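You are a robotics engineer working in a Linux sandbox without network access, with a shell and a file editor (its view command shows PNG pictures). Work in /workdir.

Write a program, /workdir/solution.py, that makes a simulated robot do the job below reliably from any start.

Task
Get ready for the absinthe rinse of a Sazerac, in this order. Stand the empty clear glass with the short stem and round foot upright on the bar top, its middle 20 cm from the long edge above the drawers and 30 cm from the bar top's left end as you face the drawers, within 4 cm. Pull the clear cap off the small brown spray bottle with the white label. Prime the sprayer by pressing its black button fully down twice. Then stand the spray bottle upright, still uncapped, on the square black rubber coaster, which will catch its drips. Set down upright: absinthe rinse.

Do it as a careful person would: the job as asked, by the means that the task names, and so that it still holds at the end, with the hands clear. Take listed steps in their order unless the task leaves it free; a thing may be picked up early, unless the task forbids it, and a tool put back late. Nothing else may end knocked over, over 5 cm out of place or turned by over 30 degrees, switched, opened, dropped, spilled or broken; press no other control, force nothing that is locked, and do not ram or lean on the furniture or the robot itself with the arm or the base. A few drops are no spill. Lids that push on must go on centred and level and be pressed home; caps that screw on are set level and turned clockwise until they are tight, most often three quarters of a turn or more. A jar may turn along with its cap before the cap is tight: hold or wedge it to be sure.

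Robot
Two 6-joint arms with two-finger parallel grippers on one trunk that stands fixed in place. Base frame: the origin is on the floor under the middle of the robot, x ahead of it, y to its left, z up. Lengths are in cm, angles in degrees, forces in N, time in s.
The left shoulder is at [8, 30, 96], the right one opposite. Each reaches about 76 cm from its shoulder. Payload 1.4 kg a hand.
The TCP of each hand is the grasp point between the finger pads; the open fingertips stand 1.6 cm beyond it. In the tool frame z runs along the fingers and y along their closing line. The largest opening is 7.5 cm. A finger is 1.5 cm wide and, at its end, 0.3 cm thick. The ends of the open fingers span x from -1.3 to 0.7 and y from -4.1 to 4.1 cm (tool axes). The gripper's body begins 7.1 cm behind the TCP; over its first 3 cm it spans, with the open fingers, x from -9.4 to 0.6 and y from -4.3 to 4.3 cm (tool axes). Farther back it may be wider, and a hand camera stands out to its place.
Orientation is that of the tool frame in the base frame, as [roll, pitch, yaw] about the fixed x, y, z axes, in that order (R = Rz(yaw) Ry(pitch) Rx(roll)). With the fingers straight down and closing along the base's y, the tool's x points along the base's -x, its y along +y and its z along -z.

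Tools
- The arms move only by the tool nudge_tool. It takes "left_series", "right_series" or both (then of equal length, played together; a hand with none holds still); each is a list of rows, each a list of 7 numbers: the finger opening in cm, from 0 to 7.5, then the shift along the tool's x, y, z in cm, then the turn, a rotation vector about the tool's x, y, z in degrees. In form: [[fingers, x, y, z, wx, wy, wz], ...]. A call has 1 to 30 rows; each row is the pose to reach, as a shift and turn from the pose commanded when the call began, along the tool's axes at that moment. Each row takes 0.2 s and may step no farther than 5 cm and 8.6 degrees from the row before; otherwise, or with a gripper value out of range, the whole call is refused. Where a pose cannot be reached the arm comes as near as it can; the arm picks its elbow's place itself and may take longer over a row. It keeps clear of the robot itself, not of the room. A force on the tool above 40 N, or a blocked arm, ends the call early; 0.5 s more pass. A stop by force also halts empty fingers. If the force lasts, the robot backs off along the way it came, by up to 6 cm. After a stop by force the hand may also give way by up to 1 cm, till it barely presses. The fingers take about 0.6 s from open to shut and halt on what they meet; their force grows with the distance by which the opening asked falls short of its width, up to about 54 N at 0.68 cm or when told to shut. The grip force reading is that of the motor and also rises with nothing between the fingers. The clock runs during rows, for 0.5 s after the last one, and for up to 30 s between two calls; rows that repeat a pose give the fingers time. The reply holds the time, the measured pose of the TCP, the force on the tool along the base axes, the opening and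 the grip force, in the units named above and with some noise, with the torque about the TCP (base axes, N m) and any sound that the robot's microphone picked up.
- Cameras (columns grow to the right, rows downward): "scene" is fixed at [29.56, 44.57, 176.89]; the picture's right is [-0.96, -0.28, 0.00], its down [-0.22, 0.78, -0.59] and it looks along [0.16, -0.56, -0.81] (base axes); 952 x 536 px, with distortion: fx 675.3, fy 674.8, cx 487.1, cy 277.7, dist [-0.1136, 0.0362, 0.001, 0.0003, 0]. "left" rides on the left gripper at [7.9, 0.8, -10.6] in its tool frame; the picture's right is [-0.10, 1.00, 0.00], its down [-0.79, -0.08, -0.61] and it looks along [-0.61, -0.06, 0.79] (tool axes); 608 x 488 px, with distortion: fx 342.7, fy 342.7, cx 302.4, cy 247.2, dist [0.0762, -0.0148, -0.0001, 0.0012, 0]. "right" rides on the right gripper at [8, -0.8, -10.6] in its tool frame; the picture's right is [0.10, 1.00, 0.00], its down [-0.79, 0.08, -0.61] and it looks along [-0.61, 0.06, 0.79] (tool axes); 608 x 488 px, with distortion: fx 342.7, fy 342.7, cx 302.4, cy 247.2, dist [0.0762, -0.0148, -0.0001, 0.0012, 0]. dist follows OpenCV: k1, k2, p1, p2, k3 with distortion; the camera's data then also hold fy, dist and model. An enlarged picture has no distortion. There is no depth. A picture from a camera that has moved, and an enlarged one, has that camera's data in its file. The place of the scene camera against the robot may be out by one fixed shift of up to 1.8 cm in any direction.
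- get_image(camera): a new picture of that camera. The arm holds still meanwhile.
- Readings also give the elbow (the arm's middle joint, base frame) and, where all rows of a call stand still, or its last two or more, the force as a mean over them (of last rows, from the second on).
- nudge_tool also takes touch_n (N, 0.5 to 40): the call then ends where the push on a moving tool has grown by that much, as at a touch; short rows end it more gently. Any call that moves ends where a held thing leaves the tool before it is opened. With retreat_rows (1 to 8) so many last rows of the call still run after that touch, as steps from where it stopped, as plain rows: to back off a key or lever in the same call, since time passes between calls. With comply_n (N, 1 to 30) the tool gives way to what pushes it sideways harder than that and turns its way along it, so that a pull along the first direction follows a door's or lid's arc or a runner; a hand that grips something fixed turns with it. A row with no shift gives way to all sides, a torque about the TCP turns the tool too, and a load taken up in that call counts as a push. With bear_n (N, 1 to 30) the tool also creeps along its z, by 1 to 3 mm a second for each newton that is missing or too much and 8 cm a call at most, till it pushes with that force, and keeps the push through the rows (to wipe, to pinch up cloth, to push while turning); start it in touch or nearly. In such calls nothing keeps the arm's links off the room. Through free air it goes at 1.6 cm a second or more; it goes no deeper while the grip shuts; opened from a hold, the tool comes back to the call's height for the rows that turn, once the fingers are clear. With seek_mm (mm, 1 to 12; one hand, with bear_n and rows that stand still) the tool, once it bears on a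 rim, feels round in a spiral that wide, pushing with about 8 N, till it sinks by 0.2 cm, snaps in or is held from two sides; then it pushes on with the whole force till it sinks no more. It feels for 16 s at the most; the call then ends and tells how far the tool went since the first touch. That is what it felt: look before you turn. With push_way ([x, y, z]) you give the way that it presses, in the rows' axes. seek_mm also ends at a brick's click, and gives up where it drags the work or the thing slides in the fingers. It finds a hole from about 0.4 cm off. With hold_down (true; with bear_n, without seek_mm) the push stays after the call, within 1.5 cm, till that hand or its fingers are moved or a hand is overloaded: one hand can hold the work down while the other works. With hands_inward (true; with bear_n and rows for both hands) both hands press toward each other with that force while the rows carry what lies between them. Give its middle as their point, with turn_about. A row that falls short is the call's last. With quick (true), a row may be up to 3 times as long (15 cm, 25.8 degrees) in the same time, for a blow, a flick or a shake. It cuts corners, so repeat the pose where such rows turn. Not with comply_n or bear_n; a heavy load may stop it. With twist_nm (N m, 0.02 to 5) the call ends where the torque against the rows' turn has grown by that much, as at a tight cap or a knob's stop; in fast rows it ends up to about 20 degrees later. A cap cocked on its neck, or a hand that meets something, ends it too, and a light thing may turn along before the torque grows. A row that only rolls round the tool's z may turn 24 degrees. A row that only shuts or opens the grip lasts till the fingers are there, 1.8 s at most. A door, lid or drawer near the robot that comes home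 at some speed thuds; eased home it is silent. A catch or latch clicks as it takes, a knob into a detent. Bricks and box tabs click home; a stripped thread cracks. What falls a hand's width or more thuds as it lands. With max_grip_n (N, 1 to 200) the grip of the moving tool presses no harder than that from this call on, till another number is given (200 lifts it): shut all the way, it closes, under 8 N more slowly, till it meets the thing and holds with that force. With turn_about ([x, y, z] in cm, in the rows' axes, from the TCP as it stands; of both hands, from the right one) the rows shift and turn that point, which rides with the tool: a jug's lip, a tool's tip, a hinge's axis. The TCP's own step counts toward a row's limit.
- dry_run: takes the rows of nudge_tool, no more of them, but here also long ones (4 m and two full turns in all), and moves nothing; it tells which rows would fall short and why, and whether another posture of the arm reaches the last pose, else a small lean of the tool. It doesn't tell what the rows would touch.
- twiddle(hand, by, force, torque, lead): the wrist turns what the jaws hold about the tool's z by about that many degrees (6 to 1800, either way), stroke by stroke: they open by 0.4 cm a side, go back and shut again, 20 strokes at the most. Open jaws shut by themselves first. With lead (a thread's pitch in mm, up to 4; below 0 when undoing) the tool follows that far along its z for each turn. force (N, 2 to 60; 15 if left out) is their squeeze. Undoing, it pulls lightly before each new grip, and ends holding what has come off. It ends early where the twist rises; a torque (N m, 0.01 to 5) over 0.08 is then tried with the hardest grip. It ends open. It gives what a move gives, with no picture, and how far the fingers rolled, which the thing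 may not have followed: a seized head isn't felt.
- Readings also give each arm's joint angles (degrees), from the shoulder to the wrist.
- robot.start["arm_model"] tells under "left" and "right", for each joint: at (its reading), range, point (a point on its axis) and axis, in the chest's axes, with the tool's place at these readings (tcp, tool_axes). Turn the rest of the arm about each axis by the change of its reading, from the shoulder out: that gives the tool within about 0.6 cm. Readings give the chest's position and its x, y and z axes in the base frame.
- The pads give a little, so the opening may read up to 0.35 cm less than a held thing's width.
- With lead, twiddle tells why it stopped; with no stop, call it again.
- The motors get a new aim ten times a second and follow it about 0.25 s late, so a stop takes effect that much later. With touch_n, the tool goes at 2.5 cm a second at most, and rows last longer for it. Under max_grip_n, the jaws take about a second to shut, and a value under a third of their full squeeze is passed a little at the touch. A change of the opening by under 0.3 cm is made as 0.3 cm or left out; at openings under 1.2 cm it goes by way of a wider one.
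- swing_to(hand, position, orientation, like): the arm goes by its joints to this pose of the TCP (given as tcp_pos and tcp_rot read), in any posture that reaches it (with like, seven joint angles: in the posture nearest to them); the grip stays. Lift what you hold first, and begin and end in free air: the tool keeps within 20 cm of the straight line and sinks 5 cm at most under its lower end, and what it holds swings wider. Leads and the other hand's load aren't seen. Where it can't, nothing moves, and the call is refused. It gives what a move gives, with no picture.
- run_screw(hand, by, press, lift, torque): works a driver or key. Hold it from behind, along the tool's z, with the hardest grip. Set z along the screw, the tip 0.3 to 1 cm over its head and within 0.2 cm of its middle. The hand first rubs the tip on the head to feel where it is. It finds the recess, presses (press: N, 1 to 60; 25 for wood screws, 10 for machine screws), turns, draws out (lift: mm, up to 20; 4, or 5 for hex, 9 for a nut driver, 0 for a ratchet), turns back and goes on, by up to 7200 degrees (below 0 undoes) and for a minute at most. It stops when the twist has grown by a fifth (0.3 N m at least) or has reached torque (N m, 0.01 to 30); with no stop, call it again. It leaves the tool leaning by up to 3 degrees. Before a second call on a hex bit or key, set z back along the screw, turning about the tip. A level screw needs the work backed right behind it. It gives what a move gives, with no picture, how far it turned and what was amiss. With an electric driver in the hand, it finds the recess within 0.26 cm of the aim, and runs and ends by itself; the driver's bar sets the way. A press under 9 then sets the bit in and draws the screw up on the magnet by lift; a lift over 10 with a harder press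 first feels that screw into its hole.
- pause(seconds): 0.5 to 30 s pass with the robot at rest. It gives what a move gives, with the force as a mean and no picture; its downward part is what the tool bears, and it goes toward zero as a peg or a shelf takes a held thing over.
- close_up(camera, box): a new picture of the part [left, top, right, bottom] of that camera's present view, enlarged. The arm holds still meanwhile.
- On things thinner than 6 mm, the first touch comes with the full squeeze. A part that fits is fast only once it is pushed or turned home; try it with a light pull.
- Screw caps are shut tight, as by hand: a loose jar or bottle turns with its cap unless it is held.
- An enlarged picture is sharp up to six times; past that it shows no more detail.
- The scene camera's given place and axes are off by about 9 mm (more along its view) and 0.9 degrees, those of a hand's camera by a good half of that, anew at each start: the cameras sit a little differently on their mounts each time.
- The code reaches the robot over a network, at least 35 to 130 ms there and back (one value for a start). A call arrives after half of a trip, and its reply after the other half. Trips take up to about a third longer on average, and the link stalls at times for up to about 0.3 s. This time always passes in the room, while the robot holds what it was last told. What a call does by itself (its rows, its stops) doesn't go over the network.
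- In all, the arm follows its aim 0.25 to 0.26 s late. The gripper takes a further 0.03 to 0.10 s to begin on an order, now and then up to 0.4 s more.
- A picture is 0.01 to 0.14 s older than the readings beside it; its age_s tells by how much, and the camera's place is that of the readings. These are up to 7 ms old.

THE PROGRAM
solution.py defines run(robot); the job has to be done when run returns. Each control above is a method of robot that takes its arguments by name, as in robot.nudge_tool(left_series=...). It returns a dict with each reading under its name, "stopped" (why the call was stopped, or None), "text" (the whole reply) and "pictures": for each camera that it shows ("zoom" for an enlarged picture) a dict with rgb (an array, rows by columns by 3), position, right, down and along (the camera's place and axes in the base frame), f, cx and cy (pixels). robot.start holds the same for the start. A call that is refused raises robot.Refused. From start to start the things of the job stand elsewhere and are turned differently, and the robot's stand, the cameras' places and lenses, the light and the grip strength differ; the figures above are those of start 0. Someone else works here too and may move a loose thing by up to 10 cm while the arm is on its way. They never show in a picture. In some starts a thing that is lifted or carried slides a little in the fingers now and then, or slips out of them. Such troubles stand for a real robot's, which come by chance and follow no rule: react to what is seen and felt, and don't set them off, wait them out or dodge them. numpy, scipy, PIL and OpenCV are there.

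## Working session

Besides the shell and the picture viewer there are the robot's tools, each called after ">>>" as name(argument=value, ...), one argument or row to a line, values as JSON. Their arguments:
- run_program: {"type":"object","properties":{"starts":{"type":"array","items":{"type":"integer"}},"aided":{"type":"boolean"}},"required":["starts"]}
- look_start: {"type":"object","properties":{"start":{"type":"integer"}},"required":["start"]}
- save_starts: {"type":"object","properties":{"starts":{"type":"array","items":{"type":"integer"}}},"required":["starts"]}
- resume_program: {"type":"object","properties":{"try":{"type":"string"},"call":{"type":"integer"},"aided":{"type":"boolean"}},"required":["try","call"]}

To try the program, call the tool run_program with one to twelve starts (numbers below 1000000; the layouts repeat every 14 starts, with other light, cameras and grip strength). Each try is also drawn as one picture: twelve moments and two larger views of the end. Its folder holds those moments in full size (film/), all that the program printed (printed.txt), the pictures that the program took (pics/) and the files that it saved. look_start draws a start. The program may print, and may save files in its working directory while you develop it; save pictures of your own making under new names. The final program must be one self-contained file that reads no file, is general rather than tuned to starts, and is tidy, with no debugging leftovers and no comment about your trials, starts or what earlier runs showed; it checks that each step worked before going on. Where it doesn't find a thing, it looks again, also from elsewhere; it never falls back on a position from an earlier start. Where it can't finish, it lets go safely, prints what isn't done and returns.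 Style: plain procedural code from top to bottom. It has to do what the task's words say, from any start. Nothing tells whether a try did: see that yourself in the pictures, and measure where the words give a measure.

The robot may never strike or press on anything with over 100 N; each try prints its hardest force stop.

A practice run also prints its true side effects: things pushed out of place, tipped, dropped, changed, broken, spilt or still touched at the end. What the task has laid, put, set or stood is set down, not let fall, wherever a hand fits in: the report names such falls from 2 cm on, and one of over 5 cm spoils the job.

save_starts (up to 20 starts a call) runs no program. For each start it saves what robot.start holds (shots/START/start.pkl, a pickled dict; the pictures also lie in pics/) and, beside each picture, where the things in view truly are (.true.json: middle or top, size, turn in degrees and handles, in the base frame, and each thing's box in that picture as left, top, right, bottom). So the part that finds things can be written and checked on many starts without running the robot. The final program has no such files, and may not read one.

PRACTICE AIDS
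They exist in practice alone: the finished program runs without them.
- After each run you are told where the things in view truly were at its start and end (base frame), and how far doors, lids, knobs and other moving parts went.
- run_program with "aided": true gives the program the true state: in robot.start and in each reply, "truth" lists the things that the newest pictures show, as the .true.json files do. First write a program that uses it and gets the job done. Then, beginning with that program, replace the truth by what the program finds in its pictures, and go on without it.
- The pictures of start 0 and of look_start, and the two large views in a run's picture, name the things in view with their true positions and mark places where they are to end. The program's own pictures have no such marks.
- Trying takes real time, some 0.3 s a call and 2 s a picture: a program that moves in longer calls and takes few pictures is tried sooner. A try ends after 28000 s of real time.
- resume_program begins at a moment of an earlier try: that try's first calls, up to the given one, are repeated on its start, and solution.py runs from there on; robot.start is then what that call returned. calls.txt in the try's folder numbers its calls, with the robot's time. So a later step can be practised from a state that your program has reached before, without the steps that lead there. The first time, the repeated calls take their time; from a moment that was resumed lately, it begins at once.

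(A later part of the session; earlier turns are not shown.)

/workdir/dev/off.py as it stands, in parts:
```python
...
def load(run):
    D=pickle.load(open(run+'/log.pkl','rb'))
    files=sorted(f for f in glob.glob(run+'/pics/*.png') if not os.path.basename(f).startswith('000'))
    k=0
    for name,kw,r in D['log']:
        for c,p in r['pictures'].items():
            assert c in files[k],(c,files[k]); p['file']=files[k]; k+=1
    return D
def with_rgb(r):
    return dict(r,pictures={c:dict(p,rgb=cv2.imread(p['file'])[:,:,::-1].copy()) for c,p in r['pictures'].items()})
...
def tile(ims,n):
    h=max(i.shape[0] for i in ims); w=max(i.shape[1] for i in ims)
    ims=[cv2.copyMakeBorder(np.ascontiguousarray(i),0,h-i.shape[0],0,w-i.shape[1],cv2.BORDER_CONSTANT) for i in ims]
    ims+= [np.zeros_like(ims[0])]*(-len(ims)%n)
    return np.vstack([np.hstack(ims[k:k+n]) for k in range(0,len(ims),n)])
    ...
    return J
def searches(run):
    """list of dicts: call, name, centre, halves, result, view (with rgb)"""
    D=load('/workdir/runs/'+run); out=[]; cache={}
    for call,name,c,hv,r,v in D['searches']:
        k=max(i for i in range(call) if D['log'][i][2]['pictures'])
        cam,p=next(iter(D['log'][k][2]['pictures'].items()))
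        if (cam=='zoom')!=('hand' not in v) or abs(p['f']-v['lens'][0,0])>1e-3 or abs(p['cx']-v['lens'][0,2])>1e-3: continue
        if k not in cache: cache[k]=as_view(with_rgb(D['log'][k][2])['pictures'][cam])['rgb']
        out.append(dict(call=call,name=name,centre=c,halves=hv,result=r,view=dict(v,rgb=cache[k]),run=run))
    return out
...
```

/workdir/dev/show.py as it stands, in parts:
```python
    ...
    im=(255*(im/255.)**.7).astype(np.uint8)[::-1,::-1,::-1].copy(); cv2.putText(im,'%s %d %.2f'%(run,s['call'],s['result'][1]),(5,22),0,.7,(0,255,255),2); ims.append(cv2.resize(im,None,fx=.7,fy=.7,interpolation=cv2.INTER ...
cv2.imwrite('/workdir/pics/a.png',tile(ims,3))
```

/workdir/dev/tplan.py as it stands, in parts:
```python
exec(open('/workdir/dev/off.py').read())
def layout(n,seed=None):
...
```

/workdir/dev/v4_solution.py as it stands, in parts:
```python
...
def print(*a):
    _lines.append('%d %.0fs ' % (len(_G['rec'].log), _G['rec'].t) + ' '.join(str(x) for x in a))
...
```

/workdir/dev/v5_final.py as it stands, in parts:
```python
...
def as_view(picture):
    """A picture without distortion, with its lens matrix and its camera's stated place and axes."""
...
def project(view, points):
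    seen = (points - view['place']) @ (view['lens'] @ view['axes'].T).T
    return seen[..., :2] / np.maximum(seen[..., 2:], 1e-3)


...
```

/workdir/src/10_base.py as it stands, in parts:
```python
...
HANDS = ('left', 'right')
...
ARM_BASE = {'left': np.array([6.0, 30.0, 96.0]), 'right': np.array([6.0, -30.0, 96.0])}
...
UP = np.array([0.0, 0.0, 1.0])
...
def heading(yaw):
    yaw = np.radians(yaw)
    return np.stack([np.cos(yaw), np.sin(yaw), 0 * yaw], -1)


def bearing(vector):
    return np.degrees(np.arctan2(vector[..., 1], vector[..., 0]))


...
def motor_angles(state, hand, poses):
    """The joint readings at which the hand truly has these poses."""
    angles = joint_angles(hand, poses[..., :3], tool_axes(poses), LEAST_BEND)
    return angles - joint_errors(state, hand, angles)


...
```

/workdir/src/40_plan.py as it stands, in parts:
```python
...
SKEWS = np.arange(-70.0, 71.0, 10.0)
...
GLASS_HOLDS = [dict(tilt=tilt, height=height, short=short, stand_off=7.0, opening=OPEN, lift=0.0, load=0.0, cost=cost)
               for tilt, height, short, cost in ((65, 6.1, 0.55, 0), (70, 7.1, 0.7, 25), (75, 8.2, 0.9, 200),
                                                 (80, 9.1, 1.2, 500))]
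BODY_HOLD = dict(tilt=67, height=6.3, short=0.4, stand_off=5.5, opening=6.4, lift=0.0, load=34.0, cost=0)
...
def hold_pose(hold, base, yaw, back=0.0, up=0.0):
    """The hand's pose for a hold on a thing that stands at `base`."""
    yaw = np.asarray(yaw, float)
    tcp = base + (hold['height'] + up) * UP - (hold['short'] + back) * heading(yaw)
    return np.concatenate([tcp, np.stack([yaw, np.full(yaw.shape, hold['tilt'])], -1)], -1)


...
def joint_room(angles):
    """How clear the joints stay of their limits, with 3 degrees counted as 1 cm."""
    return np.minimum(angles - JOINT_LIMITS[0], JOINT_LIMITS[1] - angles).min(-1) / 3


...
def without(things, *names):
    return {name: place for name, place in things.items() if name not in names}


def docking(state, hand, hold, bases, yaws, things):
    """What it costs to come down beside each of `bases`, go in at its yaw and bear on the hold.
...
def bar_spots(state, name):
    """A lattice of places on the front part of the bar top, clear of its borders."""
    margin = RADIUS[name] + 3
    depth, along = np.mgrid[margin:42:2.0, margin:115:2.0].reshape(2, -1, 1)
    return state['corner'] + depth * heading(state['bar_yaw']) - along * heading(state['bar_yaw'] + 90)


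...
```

>>> run_program(
  starts=[93,101,102,103,104,105,106,107,108,109,110,111],
)

```text
start 93: the program ran to its end; ended at 140 s after 98 calls; force stops 0; side effects: footed glass is still touched; picture: runs/023_start93/film.png
truly, at the start (base frame, cm): footed glass middle [59.3, 14.7, 98.8], turned -143.0 degrees; bar top top [69.8, 10.0, 93.0], turned -90.0 degrees; absinthe atomiser middle [62.4, 33.6, 98.2], turned -66.0 degrees; atomiser button middle [62.4, 33.6, 104.3], slid to -0.0 (shut 0.0, open 0.4); rubber coaster middle [45.9, 1.2, 93.2], turned 39.0 degrees; atomiser cap middle [62.4, 33.6, 104.1], turned -66.0 degrees; top left bar cupboard drawer middle [57.1, 40.0, 77.7], slid to 0.0 (shut 0.0, open 45.5)
truly, at the end (base frame, cm): footed glass middle [18.5, 38.5, 102.6], turned -107.0 degrees; bar top top [69.8, 10.0, 93.0], turned -90.0 degrees; absinthe atomiser middle [62.4, 33.6, 98.2], turned -66.0 degrees; atomiser button middle [62.4, 33.6, 104.3], slid to -0.0 (shut 0.0, open 0.4); rubber coaster middle [45.9, 1.2, 93.2], turned 39.0 degrees; atomiser cap middle [62.4, 33.6, 104.1], turned -66.0 degrees
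truly, parts that move: atomiser button slides from 0 (shut) to 4 (open) mm: -0 at the start, -0 to -0 on the way, -0 at the end; top left bar cupboard drawer slides from 0 (shut) to 455 (open) mm: 0 at the start, 0 to 0 on the way, 0 at the end; right bar cupboard drawer slides from 0 (shut) to 455 (open) mm: 0 at the start, 0 to 0 on the way, 0 at the end
98 140s Not done: stand the glass in its place; pull the cap off; press the button twice; stand the bottle on the coaster.

start 101: the program ran to its end; ended at 370 s after 238 calls; force stops 0; side effects: none; picture: runs/023_start101/film.png
truly, at the start (base frame, cm): footed glass middle [57.7, -43.2, 98.8], turned 69.0 degrees; bar top top [74.8, -35.0, 93.0], turned -90.0 degrees; absinthe atomiser middle [52.7, -10.9, 98.2], turned 115.0 degrees; atomiser button middle [52.7, -10.9, 104.3], slid to -0.0 (shut 0.0, open 0.4); rubber coaster middle [56.3, -30.5, 93.2], turned 21.0 degrees; atomiser cap middle [52.7, -10.9, 104.1], turned 115.0 degrees
truly, at the end (base frame, cm): footed glass middle [58.3, -3.9, 98.8], turned 112.0 degrees; bar top top [74.8, -35.0, 93.0], turned -90.0 degrees; absinthe atomiser middle [56.3, -30.4, 98.7], turned 98.0 degrees; atomiser button middle [56.3, -30.4, 104.7], slid to -0.0 (shut 0.0, open 0.4); rubber coaster middle [56.3, -30.5, 93.2], turned 21.0 degrees; atomiser cap middle [49.4, 22.4, 94.1], turned -148.0 degrees
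truly, parts that move: atomiser button slides from 0 (shut) to 4 (open) mm: -0 at the start, -0 to 4 on the way, -0 at the end; top left bar cupboard drawer slides from 0 (shut) to 455 (open) mm: 0 at the start, 0 to 0 on the way, 0 at the end; second left bar cupboard drawer slides from 0 (shut) to 455 (open) mm: 0 at the start, 0 to 0 on the way, 0 at the end
238 370s Done.

start 102: the program ran to its end; ended at 355 s after 238 calls; force stops 0; side effects: none; picture: runs/023_start102/film.png
truly, at the start (base frame, cm): footed glass middle [50.8, -25.9, 98.8], turned -56.0 degrees; bar top top [69.8, -20.0, 93.0], turned -90.0 degrees; absinthe atomiser middle [67.1, -13.0, 98.2], turned -10.0 degrees; atomiser button middle [67.1, -13.0, 104.3], slid to -0.0 (shut 0.0, open 0.4); rubber coaster middle [38.9, -11.7, 93.2], turned -22.0 degrees; top left bar cupboard drawer middle [57.1, 10.0, 77.7], slid to 0.0 (shut 0.0, open 45.5); right bar cupboard drawer middle [57.1, -50.0, 77.7], slid to 0.0 (shut 0.0, open 45.5)
truly, at the end (base frame, cm): footed glass middle [52.0, 11.4, 98.8], turned -50.0 degrees; bar top top [69.8, -20.0, 93.0], turned -90.0 degrees; absinthe atomiser middle [38.9, -11.4, 98.7], turned -44.0 degrees; atomiser button middle [38.9, -11.4, 104.7], slid to -0.0 (shut 0.0, open 0.4); rubber coaster middle [38.9, -11.7, 93.2], turned -22.0 degrees; atomiser cap middle [43.6, 21.6, 94.1], turned 51.0 degrees
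truly, parts that move: atomiser button slides from 0 (shut) to 4 (open) mm: -0 at the start, -0 to 4 on the way, -0 at the end; top left bar cupboard drawer slides from 0 (shut) to 455 (open) mm: 0 at the start, 0 to 0 on the way, 0 at the end; right bar cupboard drawer slides from 0 (shut) to 455 (open) mm: 0 at the start, 0 to 0 on the way, 0 at the end
238 355s Done.

start 103: the program ran to its end; ended at 385 s after 241 calls; force stops 0; side effects: none; picture: runs/023_start103/film.png
truly, at the start (base frame, cm): footed glass middle [66.8, -3.3, 98.8], turned 110.0 degrees; bar top top [69.8, -10.0, 93.0], turned -90.0 degrees; absinthe atomiser middle [61.4, 17.1, 98.2], turned 19.0 degrees; atomiser button middle [61.4, 17.1, 104.3], slid to -0.0 (shut 0.0, open 0.4); rubber coaster middle [41.7, -5.3, 93.2], turned 178.0 degrees; atomiser cap middle [61.4, 17.1, 104.1], turned 19.0 degrees; top left bar cupboard drawer middle [57.1, 20.0, 77.7], slid to 0.0 (shut 0.0, open 45.5); right bar cupboard drawer middle [57.1, -40.0, 77.7], slid to 0.0 (shut 0.0, open 45.5)
truly, at the end (base frame, cm): footed glass middle [52.3, 21.3, 98.8], turned 112.0 degrees; bar top top [69.8, -10.0, 93.0], turned -90.0 degrees; absinthe atomiser middle [41.3, -4.9, 98.7], turned -15.0 degrees; atomiser button middle [41.3, -4.9, 104.7], slid to -0.0 (shut 0.0, open 0.4); rubber coaster middle [41.7, -5.3, 93.2], turned 178.0 degrees; atomiser cap middle [49.8, -32.3, 94.1], turned -93.0 degrees
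truly, parts that move: atomiser button slides from 0 (shut) to 4 (open) mm: -0 at the start, -0 to 4 on the way, -0 at the end; top left bar cupboard drawer slides from 0 (shut) to 455 (open) mm: 0 at the start, 0 to 0 on the way, 0 at the end; right bar cupboard drawer slides from 0 (shut) to 455 (open) mm: 0 at the start, 0 to 0 on the way, 0 at the end
241 385s Done.

start 104: the program ran to its end; ended at 886 s after 581 calls; force stops 0; side effects: none; picture: runs/023_start104/film.png
truly, at the start (base frame, cm): footed glass middle [73.6, -5.5, 98.8], turned -172.0 degrees; absinthe atomiser middle [57.9, 4.2, 98.2], turned -127.0 degrees; atomiser button middle [57.9, 4.2, 104.3], slid to -0.0 (shut 0.0, open 0.4); rubber coaster middle [57.8, -8.5, 93.2], turned 118.0 degrees; atomiser cap middle [57.9, 4.2, 104.1], turned -127.0 degrees; top left bar cupboard drawer middle [72.1, 15.0, 77.7], slid to 0.0 (shut 0.0, open 45.5); second left bar cupboard drawer middle [72.1, 15.0, 63.4], slid to 0.0 (shut 0.0, open 45.5)
truly, at the end (base frame, cm): footed glass middle [66.4, 16.3, 98.8], turned -153.0 degrees; bar top top [84.8, -15.0, 93.0], turned -90.0 degrees; absinthe atomiser middle [51.8, -28.7, 98.3], turned 179.0 degrees; atomiser button middle [51.8, -28.7, 104.3], slid to -0.0 (shut 0.0, open 0.4); rubber coaster middle [57.8, -8.5, 93.2], turned 118.0 degrees; atomiser cap middle [51.8, -28.7, 104.1], turned 179.0 degrees
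truly, parts that move: atomiser button slides from 0 (shut) to 4 (open) mm: -0 at the start, -0 to -0 on the way, -0 at the end; top left bar cupboard drawer slides from 0 (shut) to 455 (open) mm: 0 at the start, 0 to 0 on the way, 0 at the end; second left bar cupboard drawer slides from 0 (shut) to 455 (open) mm: 0 at the start, 0 to 0 on the way, 0 at the end; right bar cupboard drawer slides from 0 (shut) to 455 (open) mm: 0 at the start, 0 to 0 on the way, 0 at the end
581 886s Not done: pull the cap off; press the button twice; stand the bottle on the coaster.

start 105: the program ran to its end; ended at 369 s after 231 calls; force stops 0; side effects: none; picture: runs/023_start105/film.png
truly, at the start (base frame, cm): footed glass middle [66.5, -11.0, 98.8], turned 172.0 degrees; bar top top [74.8, -15.0, 93.0], turned -90.0 degrees; absinthe atomiser middle [53.3, -1.0, 98.2], turned 172.0 degrees; atomiser button middle [53.3, -1.0, 104.3], slid to -0.0 (shut 0.0, open 0.4); rubber coaster middle [49.7, -15.9, 93.2], turned -117.0 degrees; atomiser cap middle [53.3, -1.0, 104.1], turned 172.0 degrees; top left bar cupboard drawer middle [62.1, 15.0, 77.7], slid to 0.0 (shut 0.0, open 45.5)
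truly, at the end (base frame, cm): footed glass middle [56.9, 16.6, 98.8], turned 168.0 degrees; bar top top [74.8, -15.0, 93.0], turned -90.0 degrees; absinthe atomiser middle [49.5, -15.3, 98.7], turned 159.0 degrees; atomiser button middle [49.5, -15.3, 104.7], slid to -0.0 (shut 0.0, open 0.4); rubber coaster middle [49.7, -15.9, 93.2], turned -117.0 degrees
truly, parts that move: atomiser button slides from 0 (shut) to 4 (open) mm: -0 at the start, -0 to 4 on the way, -0 at the end; top left bar cupboard drawer slides from 0 (shut) to 455 (open) mm: 0 at the start, 0 to 0 on the way, 0 at the end; right bar cupboard drawer slides from 0 (shut) to 455 (open) mm: 0 at the start, 0 to 0 on the way, 0 at the end
231 369s Done.

start 106: the program ran to its end; ended at 354 s after 231 calls; force stops 0; side effects: none; picture: runs/023_start106/film.png
truly, at the start (base frame, cm): footed glass middle [63.5, 3.7, 98.8], turned -40.0 degrees; bar top top [69.8, 0.0, 93.0], turned -90.0 degrees; absinthe atomiser middle [68.2, 14.5, 98.2], turned 124.0 degrees; atomiser button middle [68.2, 14.5, 104.3], slid to -0.0 (shut 0.0, open 0.4); rubber coaster middle [44.9, 2.0, 93.2], turned -11.0 degrees; top left bar cupboard drawer middle [57.1, 30.0, 77.7], slid to 0.0 (shut 0.0, open 45.5); atomiser cap middle [68.2, 14.5, 104.1], turned 124.0 degrees; right bar cupboard drawer middle [57.1, -30.0, 77.7], slid to 0.0 (shut 0.0, open 45.5)
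truly, at the end (base frame, cm): footed glass middle [52.2, 31.3, 98.8], turned -12.0 degrees; bar top top [69.8, 0.0, 93.0], turned -90.0 degrees; absinthe atomiser middle [44.6, 2.6, 98.7], turned 103.0 degrees; atomiser button middle [44.6, 2.6, 104.7], slid to -0.0 (shut 0.0, open 0.4); rubber coaster middle [44.9, 2.0, 93.2], turned -11.0 degrees; atomiser cap middle [50.2, -21.0, 94.1], turned 20.0 degrees
truly, parts that move: atomiser button slides from 0 (shut) to 4 (open) mm: -0 at the start, -0 to 4 on the way, -0 at the end; top left bar cupboard drawer slides from 0 (shut) to 455 (open) mm: 0 at the start, 0 to 0 on the way, 0 at the end; right bar cupboard drawer slides from 0 (shut) to 455 (open) mm: 0 at the start, 0 to 0 on the way, 0 at the end
231 354s Done.

start 107: the program ran to its end; ended at 356 s after 244 calls; force stops 0; side effects: none; picture: runs/023_start107/film.png
truly, at the start (base frame, cm): footed glass middle [59.3, 14.7, 98.8], turned -143.0 degrees; bar top top [69.8, 10.0, 93.0], turned -90.0 degrees; absinthe atomiser middle [62.4, 33.6, 98.2], turned -66.0 degrees; atomiser button middle [62.4, 33.6, 104.3], slid to -0.0 (shut 0.0, open 0.4); rubber coaster middle [45.9, 1.2, 93.2], turned 39.0 degrees; atomiser cap middle [62.4, 33.6, 104.1], turned -66.0 degrees; top left bar cupboard drawer middle [57.1, 40.0, 77.7], slid to 0.0 (shut 0.0, open 45.5)
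truly, at the end (base frame, cm): footed glass middle [52.6, 40.8, 98.8], turned -115.0 degrees; bar top top [69.8, 10.0, 93.0], turned -90.0 degrees; absinthe atomiser middle [45.6, 1.1, 98.7], turned -113.0 degrees; atomiser button middle [45.6, 1.1, 104.7], slid to -0.0 (shut 0.0, open 0.4); rubber coaster middle [45.9, 1.2, 93.2], turned 39.0 degrees; atomiser cap middle [48.5, 26.9, 94.1], turned -37.0 degrees
truly, parts that move: atomiser button slides from 0 (shut) to 4 (open) mm: -0 at the start, -0 to 4 on the way, -0 at the end; top left bar cupboard drawer slides from 0 (shut) to 455 (open) mm: 0 at the start, 0 to 0 on the way, 0 at the end
244 356s Done.

start 108: the program ran to its end; ended at 1201 s after 822 calls; force stops 0; side effects: none; picture: runs/023_start108/film.png
truly, at the start (base frame, cm): footed glass middle [68.7, -2.6, 98.8], turned 84.0 degrees; bar top top [74.8, -15.0, 93.0], turned -90.0 degrees; absinthe atomiser middle [58.4, -4.1, 98.2], turned 133.0 degrees; atomiser button middle [58.4, -4.1, 104.3], slid to -0.0 (shut 0.0, open 0.4); rubber coaster middle [48.8, -6.8, 93.2], turned -124.0 degrees; top left bar cupboard drawer middle [62.1, 15.0, 77.7], slid to 0.0 (shut 0.0, open 45.5); atomiser cap middle [58.4, -4.1, 104.1], turned 133.0 degrees
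truly, at the end (base frame, cm): footed glass middle [58.1, 16.4, 98.8], turned 87.0 degrees; bar top top [74.8, -15.0, 93.0], turned -90.0 degrees; absinthe atomiser middle [50.3, 5.1, 98.3], turned 170.0 degrees; atomiser button middle [50.3, 5.1, 104.3], slid to -0.0 (shut 0.0, open 0.4); rubber coaster middle [48.8, -6.8, 93.2], turned -124.0 degrees
truly, parts that move: atomiser button slides from 0 (shut) to 4 (open) mm: -0 at the start, -0 to -0 on the way, -0 at the end; top left bar cupboard drawer slides from 0 (shut) to 455 (open) mm: 0 at the start, 0 to 0 on the way, 0 at the end; right bar cupboard drawer slides from 0 (shut) to 455 (open) mm: 0 at the start, 0 to 0 on the way, 0 at the end; second left bar cupboard drawer slides from 0 (shut) to 455 (open) mm: 0 at the start, 0 to 0 on the way, 0 at the end
822 1201s Not done: press the button twice; stand the bottle on the coaster.

start 109: the program ran to its end; ended at 123 s after 77 calls; force stops 0; side effects: none; picture: runs/023_start109/film.png
truly, at the start (base frame, cm): footed glass middle [75.7, -24.1, 98.8], turned -179.0 degrees; bar top top [74.8, -25.0, 93.0], turned -90.0 degrees; absinthe atomiser middle [58.7, -0.6, 98.2], turned -141.0 degrees; atomiser button middle [58.7, -0.6, 104.3], slid to -0.0 (shut 0.0, open 0.4); rubber coaster middle [64.6, -15.4, 93.2], turned -14.0 degrees; atomiser cap middle [58.7, -0.6, 104.1], turned -141.0 degrees
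truly, at the end (base frame, cm): footed glass middle [81.4, -24.2, 98.8], turned 179.0 degrees; bar top top [74.8, -25.0, 93.0], turned -90.0 degrees; absinthe atomiser middle [42.5, 13.4, 98.3], turned -120.0 degrees; atomiser button middle [42.5, 13.4, 104.3], slid to -0.0 (shut 0.0, open 0.4); rubber coaster middle [64.6, -15.4, 93.2], turned -14.0 degrees; atomiser cap middle [42.5, 13.4, 104.1], turned -120.0 degrees
truly, parts that move: atomiser button slides from 0 (shut) to 4 (open) mm: -0 at the start, -0 to -0 on the way, -0 at the end; top left bar cupboard drawer slides from 0 (shut) to 455 (open) mm: 0 at the start, 0 to 0 on the way, 0 at the end; right bar cupboard drawer slides from 0 (shut) to 455 (open) mm: 0 at the start, 0 to 0 on the way, 0 at the end; second left bar cupboard drawer slides from 0 (shut) to 455 (open) mm: 0 at the start, 0 to 0 on the way, 0 at the end
77 123s Not done: stand the glass in its place; pull the cap off; press the button twice; stand the bottle on the coaster.

start 110: the program ran to its end; ended at 359 s after 232 calls; force stops 0; side effects: none; picture: runs/023_start110/film.png
truly, at the start (base frame, cm): footed glass middle [71.9, -13.9, 98.8], turned 35.0 degrees; bar top top [74.8, -25.0, 93.0], turned -90.0 degrees; absinthe atomiser middle [53.1, -2.1, 98.2], turned 126.0 degrees; atomiser button middle [53.1, -2.1, 104.3], slid to -0.0 (shut 0.0, open 0.4); rubber coaster middle [53.9, -11.3, 93.2], turned 101.0 degrees; atomiser cap middle [53.1, -2.1, 104.1], turned 126.0 degrees
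truly, at the end (base frame, cm): footed glass middle [57.7, 6.5, 98.8], turned 66.0 degrees; bar top top [74.8, -25.0, 93.0], turned -90.0 degrees; absinthe atomiser middle [53.0, -11.4, 98.7], turned 118.0 degrees; atomiser button middle [53.0, -11.4, 104.7], slid to -0.0 (shut 0.0, open 0.4); rubber coaster middle [53.9, -11.3, 93.2], turned 101.0 degrees; atomiser cap middle [53.4, 24.6, 94.1], turned -140.0 degrees
truly, parts that move: atomiser button slides from 0 (shut) to 4 (open) mm: -0 at the start, -0 to 4 on the way, -0 at the end; top left bar cupboard drawer slides from 0 (shut) to 455 (open) mm: 0 at the start, 0 to 0 on the way, 0 at the end; right bar cupboard drawer slides from 0 (shut) to 455 (open) mm: 0 at the start, 0 to 0 on the way, 0 at the end; second left bar cupboard drawer slides from 0 (shut) to 455 (open) mm: 0 at the start, 0 to 0 on the way, 0 at the end
232 358s Done.

start 111: the program ran to its end; ended at 445 s after 281 calls; force stops 0; side effects: none; picture: runs/023_start111/film.png
truly, at the start (base frame, cm): footed glass middle [68.4, -3.8, 98.8], turned -118.0 degrees; bar top top [69.8, 0.0, 93.0], turned -90.0 degrees; absinthe atomiser middle [63.4, 20.9, 98.2], turned 125.0 degrees; atomiser button middle [63.4, 20.9, 104.3], slid to -0.0 (shut 0.0, open 0.4); rubber coaster middle [46.5, 3.1, 93.2], turned -88.0 degrees; atomiser cap middle [63.4, 20.9, 104.1], turned 125.0 degrees; top left bar cupboard drawer middle [57.1, 30.0, 77.7], slid to 0.0 (shut 0.0, open 45.5)
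truly, at the end (base frame, cm): footed glass middle [52.7, 31.6, 98.8], turned -52.0 degrees; bar top top [69.8, 0.0, 93.0], turned -90.0 degrees; absinthe atomiser middle [46.0, 2.5, 98.7], turned 97.0 degrees; atomiser button middle [46.0, 2.5, 104.7], slid to -0.0 (shut 0.0, open 0.4); rubber coaster middle [46.5, 3.1, 93.2], turned -88.0 degrees; atomiser cap middle [40.7, 29.3, 94.1], turned -142.0 degrees
truly, parts that move: atomiser button slides from 0 (shut) to 4 (open) mm: -0 at the start, -0 to 4 on the way, -0 at the end; top left bar cupboard drawer slides from 0 (shut) to 455 (open) mm: 0 at the start, 0 to 0 on the way, 0 at the end; right bar cupboard drawer slides from 0 (shut) to 455 (open) mm: 0 at the start, 0 to 0 on the way, 0 at the end; gift box lid turns from 0 (shut) to 170 (open) degrees: -0 at the start, -0 to -0 on the way, -0 at the end; second left bar cupboard drawer slides from 0 (shut) to 455 (open) mm: 0 at the start, 0 to 0 on the way, 0 at the end
281 445s Done.
```

```bash
cd /workdir; grep -v "search_coaster\|search scene bottle" runs/023_start93/log.txt | sed -n '6,70p' | cut -c1-175
```

```text
32 36s come_down 
32 36s come_down left glass t65 y-17
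35 53s   search scene glass [60.  12.5 93. ] d [0. 0. 0.] s 0.50
37 56s   search scene glass [60.  12.5 93. ] d [0. 0. 0.] s 0.49
38 56s   search scene glass [60.2 12.6 93. ] d [0.18 0.08 0.  ] s 0.46
40 60s   search left glass from the side [60.1 12.7 92.6] d [ 0.12  0.18 -0.39] s 0.61 tool [3.02 0.13 9.76]
41 62s   move l err [-0.12 -0.03 -0.18] at [ 56.8  13.7  98.5 -18.2  64.7] F [-3.4, 0.7, 1.2] w 7.5
43 63s   search left glass from the side [60.2 12.8 92.8] d [0.07 0.1  0.15] s 0.63 tool [4.04 0.14 5.52]
44 65s   move l err [-0.05 -0.07  0.11] at [ 59.6  12.9  99.  -18.2  65.5] F [-5.7, -0.1, -0.7] w 7.5
45 66s   go_in l err [ 0.02 -0.02  0.07] at [ 59.7  12.9  98.9 -18.   65.3] F [-4.9, 0.5, 1.1] w 7.5
46 66s   search left glass from the side [60.1 12.7 92.9] d [-0.05 -0.05  0.09] s 0.64 tool [ 5.32 -0.06  2.99]
47 67s   set_grip 0 l err [ 0.03 -0.05  0.1 ] at [ 59.7  12.9  99.  -18.   65. ] F [-5.6, 0.7, 0.2] w 6.88
48 68s   bear -2.0 l err [ 0.13 -0.02  0.13] at [ 59.8  12.9  99.  -17.7  65.1] F [-9.4, 2.2, -2.4] w 6.88
49 70s   move l err [ 0.03  0.   -0.15] at [ 59.7  13.  101.2 -18.   64.7] F [1.6, -1.0, -4.4] w 6.88
51 70s   search left glass from the side [60.  12.8 95. ] d [-0.2   0.06 -0.09] s 0.69 tool [ 5.45 -0.01  2.95]
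51 70s   foot_height 2.26
52 74s   move l err [ 0.02  0.   -0.11] at [ 53.8  20.1 101.3 -11.3  64.9] F [3.8, -1.4, -1.8] w 6.88
54 74s   search left glass from the side [54.2 20.  95.2] d [-0.21  0.04  0.03] s 0.66 tool [ 5.35 -0.02  2.88]
54 74s   foot_height 2.42
55 77s   move l err [-0.01  0.04 -0.08] at [ 52.   30.1 101.3  -0.3  65.1] F [-1.1, -0.4, -2.5] w 7.12
57 77s   search left glass from the side [52.3 30.1 93.9] d [-0.24  0.03 -1.32] s 0.50 tool [6.6  0.02 3.41]
57 77s   foot_height 1.10
58 80s   move l err [-0.19  0.06 -0.34] at [ 53.3  38.8 101.4  10.5  64.8] F [-4.9, -2.7, -3.8] w 7.12
60 81s   search left glass from the side [53.9 38.8 94.4] d [-0.22  0.02 -1.35] s 0.49 tool [6.62 0.09 3.44]
60 81s   foot_height 1.63
61 83s   move l err [0.19 0.05 0.33] at [ 53.8  38.7 100.9   9.9  66. ] F [-0.3, -0.6, 1.6] w 7.12
62 85s   bear 2.5 l err [ 0.21 -0.01  0.2 ] at [ 53.8  38.7 100.7   9.8  66.1] F [-1.3, 0.1, 4.6] w 7.12
64 87s   set_grip 7.5 l err [ 0.11 -0.04  0.14] at [ 53.9  38.6 100.9   9.8  66.7] F [0.5, -0.6, -0.6] w 7.5
65 90s   move l err [ 0.16 -0.16 -0.07] at [ 47.2  37.3 101.4   9.5  66.9] F [3.6, -0.9, -0.3] w 7.5
67 95s look 
68 95s   search scene glass [56.3 39.9 93. ] d [1.81 1.16 0.  ] s 0.14
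71 99s   search left glass [52.2 43.  93. ] d [-2.24  4.29  0.  ] s 0.21
74 106s   search right glass [52.8 37.8 93. ] d [-1.62 -0.87  0.  ] s 0.12
78 106s   search scene glass [44.7 -7.5 93. ] d [-13.42 -21.21   0.  ] s 0.25
88 122s   search left glass [54.9 52.2 93. ] d [-3.27 38.52  0.  ] s 0.29
88 122s   search left glass [51.3 26.2 93. ] d [-6.86 12.56  0.  ] s 0.29
88 122s   search left glass [ 62.7 -11.5  93. ] d [  4.6  -25.21   0.  ] s 0.27
88 122s   search left glass [54.6  1.6 93. ] d [ -3.5  -12.06   0.  ] s 0.27
98 140s   search right glass [ 60.1 -30.1  93. ] d [  2.   -43.75   0.  ] s 0.18
98 140s   search right glass [ 72.4 -14.7  93. ] d [ 14.24 -28.35   0.  ] s 0.21
98 140s   search right glass [52.2 24.4 93. ] d [-5.97 10.73  0.  ] s 0.25
98 140s   search right glass [65.2 21.5 93. ] d [7.07 7.85 0.  ] s 0.19
98 140s Giving up: the glass is nowhere to be seen as it should stand.
98 140s Not done: stand the glass in its place; pull the cap off; press the button twice; stand the bottle on the coaster.
cpu 28
```

```bash
cd /workdir && for n in 104 108 109 111; do echo == $n; grep -E "anew|Giving|near |carry |Traceback" runs/023_start$n/log.txt | cut -c1-140 | head -24; done
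```

```text
== 104
32 38s carry bottle right t67 [58.58  1.56] y30 -> [ 54.88 -27.15] y3
71 103s carry glass right t70 [73.71 -9.14] y17 -> [68.49  2.21] y27
108 164s carry glass left t65 [68.8   3.04] y-23 -> [68.27 13.09] y-15
166 253s Beginning the step anew: the bottle is not between the fingers.
199 302s Beginning the step anew: the bottle is not between the fingers.
226 347s Beginning the step anew: the bottle is not between the fingers.
254 389s Beginning the step anew: the bottle is not between the fingers.
260 401s carry bottle right t67 [ 54.91 -27.05] y23 -> [ 50.88 -26.92] y43
280 429s Beginning the step anew: the robot stopped in row 7 (right hand): the held thing left the tool; the commanded pose is now the measu
289 442s carry bottle right t67 [ 54.65 -26.84] y-16 -> [ 50.88 -26.92] y-36
344 518s Beginning the step anew: the bottle is not between the fingers.
377 568s Beginning the step anew: the bottle is not between the fingers.
405 609s Beginning the step anew: the bottle is not between the fingers.
432 651s Beginning the step anew: the bottle is not between the fingers.
460 692s Beginning the step anew: the bottle is not between the fingers.
466 704s carry bottle right t67 [ 50.57 -26.85] y44 -> [ 50.65 -30.92] y38
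522 784s Beginning the step anew: the bottle is not between the fingers.
549 828s Beginning the step anew: the bottle is not between the fingers.
576 872s Beginning the step anew: the bottle is not between the fingers.
== 108
32 36s carry bottle left t67 [57.79 -4.18] y-3 -> [ 41.78 -16.79] y-52
67 97s carry glass left t65 [68.03 -2.78] y-27 -> [57.17 16.  ] y-15
78 118s Beginning the step anew: the left hand does not see the glass from the side where it should be.
84 130s carry glass right t65 [ 71.88 -10.56] y36 -> [57.17 16.  ] y41
157 240s Beginning the step anew: the robot stopped in row 2 (right hand): the held thing left the tool; the commanded pose is now the measu
170 266s carry bottle left t67 [ 41.76 -16.84] y-52 -> [42.09 13.21] y25
263 391s Beginning the step anew: the button did not click.
275 418s carry bottle right t67 [41.6  12.83] y50 -> [44.07 11.19] y47
290 441s Beginning the step anew: the robot stopped in row 7 (right hand): the held thing left the tool; the commanded pose is now the measu
299 455s carry bottle right t67 [41.63 12.71] y30 -> [44.07 11.19] y27
330 498s carry bottle right t67 [43.43 10.97] y27 -> [44.07 11.19] y27
357 538s carry bottle right t67 [43.67 10.88] y27 -> [44.07 11.19] y27
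441 649s Beginning the step anew: the button did not click.
453 676s carry bottle right t67 [43.83 10.92] y27 -> [42.01  5.21] y44
539 789s Beginning the step anew: the button did not click.
610 889s Beginning the step anew: the button did not click.
622 917s carry bottle right t67 [41.71  4.68] y44 -> [46.03  7.17] y42
709 1030s Beginning the step anew: the button did not click.
782 1132s Beginning the step anew: the button did not click.
794 1159s carry bottle right t67 [45.85  6.94] y42 -> [50.01  5.13] y38
== 109
32 38s carry bottle right t67 [58.2  -1.72] y28 -> [42.18 12.93] y49
66 99s carry glass right t65 [ 74.83 -25.74] y3 -> [57.    5.41] y34
74 116s Beginning the step anew: the right hand does not see the glass from the side where it should be.
77 123s Giving up: the glass cannot be carried to its place.
== 111
32 38s carry glass left t70 [69.24 -3.49] y-27 -> [53.2 31.8] y32
37 60s Beginning the step anew: something has been moved.
40 66s carry glass right t70 [74.43 -6.55] y18 -> [66.05  0.95] y27
76 126s carry glass left t65 [66.02  0.72] y-26 -> [53.2 31.8] y32
114 186s carry bottle left t67 [64.11 21.17] y41 -> [42.15 14.85] y27
246 396s carry bottle right t67 [41.34 14.5 ] y51 -> [47.2  3.3] y38
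```

```bash
cd /workdir && echo 108; awk '$1>=135 && $1<=170' runs/023_start108/log.txt | grep -v "search_coaster\|search scene glass" | cut -c1-165; echo 104;  awk '$1>=150 && $1<=167' runs/023_start104/log.txt | grep -v "search_coaster\|search scene glass" | cut -c1-165; grep -B1 "not between" runs/023_start104/log.txt | grep set_grip | cut -c1-130; grep "set_grip 0" runs/023_start104/log.txt | head -1
```

```text
108
137 210s   search left bottle [ 41.6 -16.8  93.2] d [0.13 0.19 0.06] s 0.88 tool [ 4.62 -0.18  4.75]
138 212s   move l err [0.04 0.05 0.08] at [  41.8  -16.4   99.5 -102.4   67. ] F [-4.0, 3.8, -0.3] w 6.5
138 212s   go_in l err [0.04 0.05 0.08] at [  41.8  -16.4   99.5 -102.4   67. ] F [-4.0, 3.8, -0.3] w 6.5
139 212s   search left bottle [ 41.5 -17.   93.1] d [-0.19 -0.17 -0.06] s 0.83 tool [ 5.67 -0.16  3.13]
140 215s   set_grip 0 l err [0.05 0.03 0.16] at [  41.8  -16.4   99.6 -102.6   67.1] F [-5.1, 3.8, -0.1] w 3.71
141 216s   bear 6.0 l err [ 0.05  0.04 -0.03] at [  41.8  -16.4   99.4 -102.3   66.5] F [3.8, -1.8, 7.9] w 3.71
141 216s come_opposite 
141 216s come_opposite right t50 y77
146 227s   search right bottle [ 41.8 -16.2  92.6] d [ 0.07  0.48 -0.45] s 0.89 tool [ 6.95  0.15 12.31]
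147 230s   move r err [-0.09  0.02 -0.01] at [ 41.2 -18.4 104.5  77.4  50.1] F [3.9, -1.6, 1.9] w 2.99
148 230s   search right bottle [ 41.7 -16.3  92.7] d [-0.11 -0.07  0.12] s 0.87 tool [ 7.67 -0.03  9.24]
149 231s   move r err [ 0.24 -0.06 -0.11] at [ 41.8 -17.  104.5  77.4  50. ] F [-6.3, -0.2, -3.9] w 2.99
151 233s   go_in r err [-0.09  0.01 -0.05] at [ 41.5 -16.9 104.6  77.5  49.6] F [0.9, -0.4, -2.3] w 2.99
152 235s   set_grip 0 r err [ 0.09 -0.03  0.05] at [ 41.6 -17.  104.7  77.2  49.5] F [3.8, -1.0, -0.6] w 1.91
153 235s   bear 7.0 l err [ 0.02 -0.01 -0.1 ] at [  41.7  -16.4   99.4 -102.5   66.5] F [-1.2, 1.9, 7.2] w 3.71
154 236s   bear -4.0 r err [ 0.1  -0.02  0.13] at [ 41.7 -17.  104.7  77.2  49.7] F [2.0, -1.0, -4.3] w 1.91
155 237s   bear 9.0 l err [ 0.07  0.05 -0.17] at [  41.8  -16.4   99.3 -102.4   66.4] F [1.9, -0.7, 10.7] w 3.71
156 238s   bear -6.0 r err [ 0.11 -0.03  0.14] at [ 41.7 -17.  104.7  77.2  49.7] F [-2.4, 0.2, -10.5] w 1.91
157 240s    !! {'stopped': 'stopped in row 2 (right hand): the held thing left the tool; the commanded pose is now the measured one', 'heard': 'pop'} 
157 240s Beginning the step anew: the robot stopped in row 2 (right hand): the held thing left the tool; the commanded pose is now the measured one.
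159 243s   set_grip 3.0 r err [0. 0. 0.] at [ 42.  -16.3 106.8  78.   53.4] F [0.2, 0.6, 0.0] w 2.99
160 246s   move r err [-0.16  0.05  0.04] at [ 40.5 -20.8 108.3  77.4  49.9] F [6.3, -1.7, 3.2] w 2.99
165 255s   set_grip 6.4 l err [ 0.08  0.01 -0.03] at [  41.8  -16.4   99.6 -102.5   66.9] F [2.1, -0.6, 1.1] w 6.41
166 258s   move l err [ 0.02 -0.04 -0.81] at [  42.9  -11.1   99.2 -102.    65.9] F [9.9, -6.8, 0.8] w 6.41
169 266s look 
170 266s   search scene bottle [ 41.8 -16.8  93. ] d [ 0.03 -0.12  0.  ] s 0.69
170 266s carry bottle left t67 [ 41.76 -16.84] y-52 -> [42.09 13.21] y25
170 266s come_down 
170 266s come_down left bottle t67 y-52
104
153 238s   search left bottle [ 53.  -27.7  93.9] d [-0.64 -0.35  0.  ] s 0.74 tool [-0.96 15.63  9.23]
154 240s   move l err [1.36 1.7  2.29] at [  42.8  -13.5   97.1 -115.7   63.9] F [0.6, 5.9, 8.7] w 6.4
159 244s   search left bottle [ 53.1 -27.9  93.9] d [ 0.11 -0.12  0.  ] s 0.78 tool [-0.81 15.74  8.83]
160 247s   move l err [1.86 2.1  2.25] at [  42.6  -14.7   97.1 -115.    63.9] F [-4.1, 9.4, 8.3] w 6.4
164 250s   go_in l err [1.56 1.57 2.25] at [  42.2  -15.2   97.1 -116.1   64. ] F [1.0, 6.5, 12.5] w 6.4
165 250s   search left bottle [ 53.2 -27.6  93.9] d [ 0.12  0.24 -0.03] s 0.66 tool [ 0.76 15.18  7.41]
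166 253s   set_grip 0 l err [1.45 1.53 2.17] at [  42.1  -15.2   97.  -116.1   63.7] F [-2.9, 8.9, 10.7] w 0.07
166 253s Beginning the step anew: the bottle is not between the fingers.
166 253s   set_grip 0 l err [1.45 1.53 2.17] at [  42.1  -15.2   97.  -116.1   63.7] F [-2.9, 8.9, 10.7] w 0.07
199 302s   set_grip 0 l err [1.4  1.13 2.31] at [  41.9  -15.8   97.2 -116.6   64.4] F [-0.8, 6.0, 11.5] w 0.03
226 347s   set_grip 0 l err [1.39 1.14 2.3 ] at [  42.   -15.7   97.2 -116.8   64.5] F [3.0, 5.3, 11.7] w 0.01
254 389s   set_grip 0 l err [0.5  0.03 1.16] at [ 46.8 -20.9  98.2 -98.8  67.8] F [3.7, 0.6, 6.8] w 0.0
344 518s   set_grip 0 l err [1.55 1.22 1.69] at [  40.3  -16.4   97.1 -118.7   63.8] F [-3.4, 8.2, 9.6] w 0.1
377 568s   set_grip 0 l err [1.5  1.28 1.62] at [  40.2  -16.4   97.  -118.8   63.8] F [-2.9, 8.6, 9.4] w 0.08
405 609s   set_grip 0 l err [0.   0.   0.44] at [  44.4  -21.8   98.1 -101.9   67.1] F [-4.2, 2.4, 0.1] w 0.0
432 651s   set_grip 0 l err [1.23 0.9  1.77] at [  39.8  -16.8   97.2 -119.8   64.3] F [3.0, 3.0, 9.3] w 0.0
460 692s   set_grip 0 l err [-0.05 -0.06  1.19] at [  44.2  -22.    99.  -102.    67.7] F [-5.5, 4.5, -0.3] w 0.03
522 784s   set_grip 0 l err [1.65 1.31 2.28] at [  38.5  -18.1   97.1 -120.5   64. ] F [2.1, 5.0, 13.5] w 0.0
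549 828s   set_grip 0 l err [1.73 1.08 2.33] at [  38.5  -18.4   97.  -120.8   63.8] F [-1.7, 7.5, 9.6] w 0.0
576 872s   set_grip 0 l err [1.67 1.19 2.41] at [  38.8  -17.8   97.2 -120.8   64.3] F [2.8, 5.0, 11.3] w 0.07
50 75s   set_grip 0 r err [-0.07  0.06 -0.06] at [58.1  1.5 99.6 30.9 66.7] F [0.4, 0.6, 1.1] w 3.74
```

```bash
cd /workdir && grep -n "search left sprayer\|search right sprayer\|come_opposite [lr]" runs/023_start108/log.txt | head -6 | cut -c1-140; python - <<'E'
exec(open('/workdir/dev/off.py').read())
D=load('/workdir/runs/023_start108')
ims=[]
for call,name,c,hv,r,v in D['searches']:
    if 'hand' in v and (call in (148,) or (170<call<250 and name in('bottle','sprayer'))):
        p=with_rgb(D['log'][call-1][2])['pictures'][v['hand']]; rgb=as_view(p)['rgb']
        u=project(v,r[0]+10.5*UP).astype(int); pad=cv2.copyMakeBorder(rgb,100,100,100,100,cv2.BORDER_CONSTANT)
        if not(0<=u[0]<608 and 0<=u[1]<488): continue
        im=cv2.resize(pad[u[1]+20:u[1]+180,u[0]+40:u[0]+160],(240,320))[::-1,::-1].copy(); cv2.putText(im,str(call),(3,20),0,0.6,(255,0,0),2); ims.append(im)
print(len(ims)); ims=[ims[0],ims[1],ims[2]]+ims[-3:]
cv2.imwrite('/workdir/pics/a.png',np.hstack(ims)[:,:,::-1])
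E
```

```text
124:129 202s   search left sprayer [ 41.6 -17.1  93. ] d [-0.11 -0.34  0.03] s 0.59 tool [ 9.54  3.73 12.5 ]
134:141 216s come_opposite right t50 y77
166:177 276s   search left sprayer [ 41.7 -16.9  92.8] d [-0.02 -0.02 -0.15] s 0.76 tool [ 7.89 -0.13 15.12]
229:231 348s come_opposite left t78 y290
233:238 366s   search left sprayer [41.5 12.6 92.7] d [-0.14 -0.05  0.  ] s 0.61 tool [13.23 -0.16  4.92]
411:409 608s come_opposite left t78 y287
16
```

View /workdir/pics/a.png

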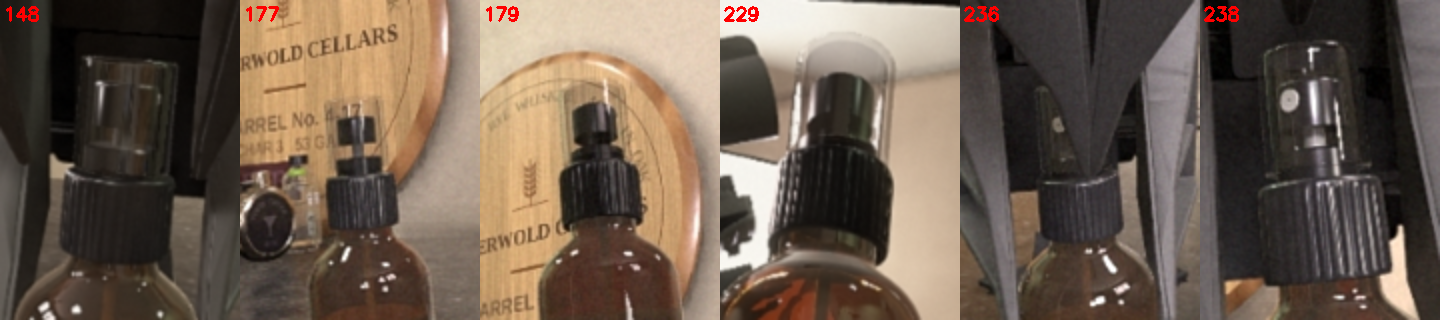

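```bash
cd /workdir
cat > /tmp/t109.py <<'E'
exec(open('/workdir/dev/off.py').read())
for n in (104,109):
    S=pickle.load(open(f'/workdir/runs/023_start{n}/state.pkl','rb')); print(n,S['offsets'],S['sag'])
print(S['at'],S['corner'],S['bar_yaw'])
g=S['at']['glass']; print('dist',np.linalg.norm((g-ARM_BASE['right'])[:2]))
things=without(S['at'],'glass')
yaws=bearing(g-ARM_BASE['right'])+SKEWS
for h in GLASS_HOLDS:
    q=motor_angles(S,'right',hold_pose(h,np.tile(g,(len(yaws),1)),yaws))
    print(h['tilt'],joint_room(q).round(1),docking(S,'right',h,np.tile(g,(len(yaws),1)),yaws,things).min())
S0=dict(S,offsets={h:np.zeros(6) for h in HANDS},sag=np.zeros(3))
for h in GLASS_HOLDS+[BODY_HOLD]:
    r=np.arange(60,90,0.1); B=ARM_BASE['right']*[1,1,0]+93*UP+r[:,None]*heading(0)
    q=motor_angles(S0,'right',hold_pose(h,B,0*r)); print(h['tilt'],'max reach',r[joint_room(q)>0.7].max())
print(np.sort(np.linalg.norm(bar_spots(S,'glass')-g,axis=1))[:3])
E
python /tmp/t109.py; grep -B3 -A5 anew runs/023_start109/log.txt | cut -c1-150; python - <<'E'
import pickle,glob,numpy as np
o=np.array([pickle.load(open(f,'rb'))['offsets'][h] for f in glob.glob('/workdir/runs/0[12]*/state.pkl') for h in('left','right')])
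s=np.array([pickle.load(open(f,'rb'))['sag'] for f in glob.glob('/workdir/runs/0[12]*/state.pkl')])
print(o.mean(0).round(1),o.std(0).round(1),o.min(0).round(1),o.max(0).round(1)); print(s.mean(0).round(2),s.std(0).round(2))
E
```

```text
104 {'left': array([-3.48,  1.  , -2.17, -3.05,  2.01,  1.05]), 'right': array([-3.45,  0.68, -0.07,  4.28,  0.43, -0.  ])} [0.03 0.03 0.23]
109 {'left': array([-0.94,  0.42, -0.48,  1.03, -0.22,  0.29]), 'right': array([-1.17,  0.09,  0.34,  3.48, -0.46, -1.08])} [0.09 0.04 0.15]
{'glass': array([ 80.62, -25.92,  93.  ]), 'bottle': array([42.19, 12.71, 93.  ]), 'coaster': array([ 63.81, -16.73,  93.  ])} [37.95 36.03 93.  ] -1.7999999999999998
dist 74.72664806764575
65 [-0.1 -0.1 -0.1 -0.1 -0.1 -0.1 -0.1 -0.1 -0.1 -0.1 -0.1 -0.1 -0.1 -0.1 -0.1] inf
70 [-0.1 -0.1 -0.1 -0.1 -0.1 -0.1 -0.1 -0.1 -0.1 -0.1 -0.1 -0.1 -0.1 -0.1 -0.1] inf
75 [-0.1 -0.1 -0.1 -0.1 -0.1 -0.1 -0.1 -0.1 -0.1 -0.1 -0.1 -0.1 -0.1 -0.1 -0.1] inf
80 [-0.1 -0.1 -0.1 -0.1 -0.1 -0.1  2.9  4.3  2.9 -0.1 -0.1 -0.1 -0.1 -0.1 -0.1] 505.2824165353706
65 max reach 70.90000000000015
70 max reach 72.50000000000017
75 max reach 74.0000000000002
80 max reach 75.40000000000022
67 max reach 71.40000000000016
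[3.75 4.12 4.37]
71 113s   search_coaster scene coaster [ 62.1 -12.2  93. ] d [-1.7  4.5  0. ] s 0.17
72 113s   search scene glass [ 74.9 -25.7  93. ] d [0. 0. 0.] s 0.34
74 116s   search right glass from the side [ 80.1 -26.   93.1] d [ 5.24 -0.23  0.09] s 0.63 tool [ 0.57 -0.71 14.45]
74 116s Beginning the step anew: the right hand does not see the glass from the side where it should be.
76 123s look 
77 123s   search scene glass [ 80.6 -25.9  93. ] d [ 5.76 -0.18  0.  ] s 0.50
77 123s   search scene bottle [42.2 12.7 93. ] d [0.03 0.03 0.  ] s 0.67
77 123s   search_coaster scene coaster [ 63.8 -16.7  93. ] d [0. 0. 0.] s 0.65
77 123s Giving up: the glass cannot be carried to its place.
[-0.7  0.3 -0.1  0.3  0.3  0.3] [1.6 0.5 1.  2.  1.1 1.8] [-3.7 -1.1 -2.5 -4.1 -1.4 -3.4] [2.4 1.5 2.6 4.6 3.3 4.7]
[0.04 0.02 0.23] [0.02 0.01 0.25]
```

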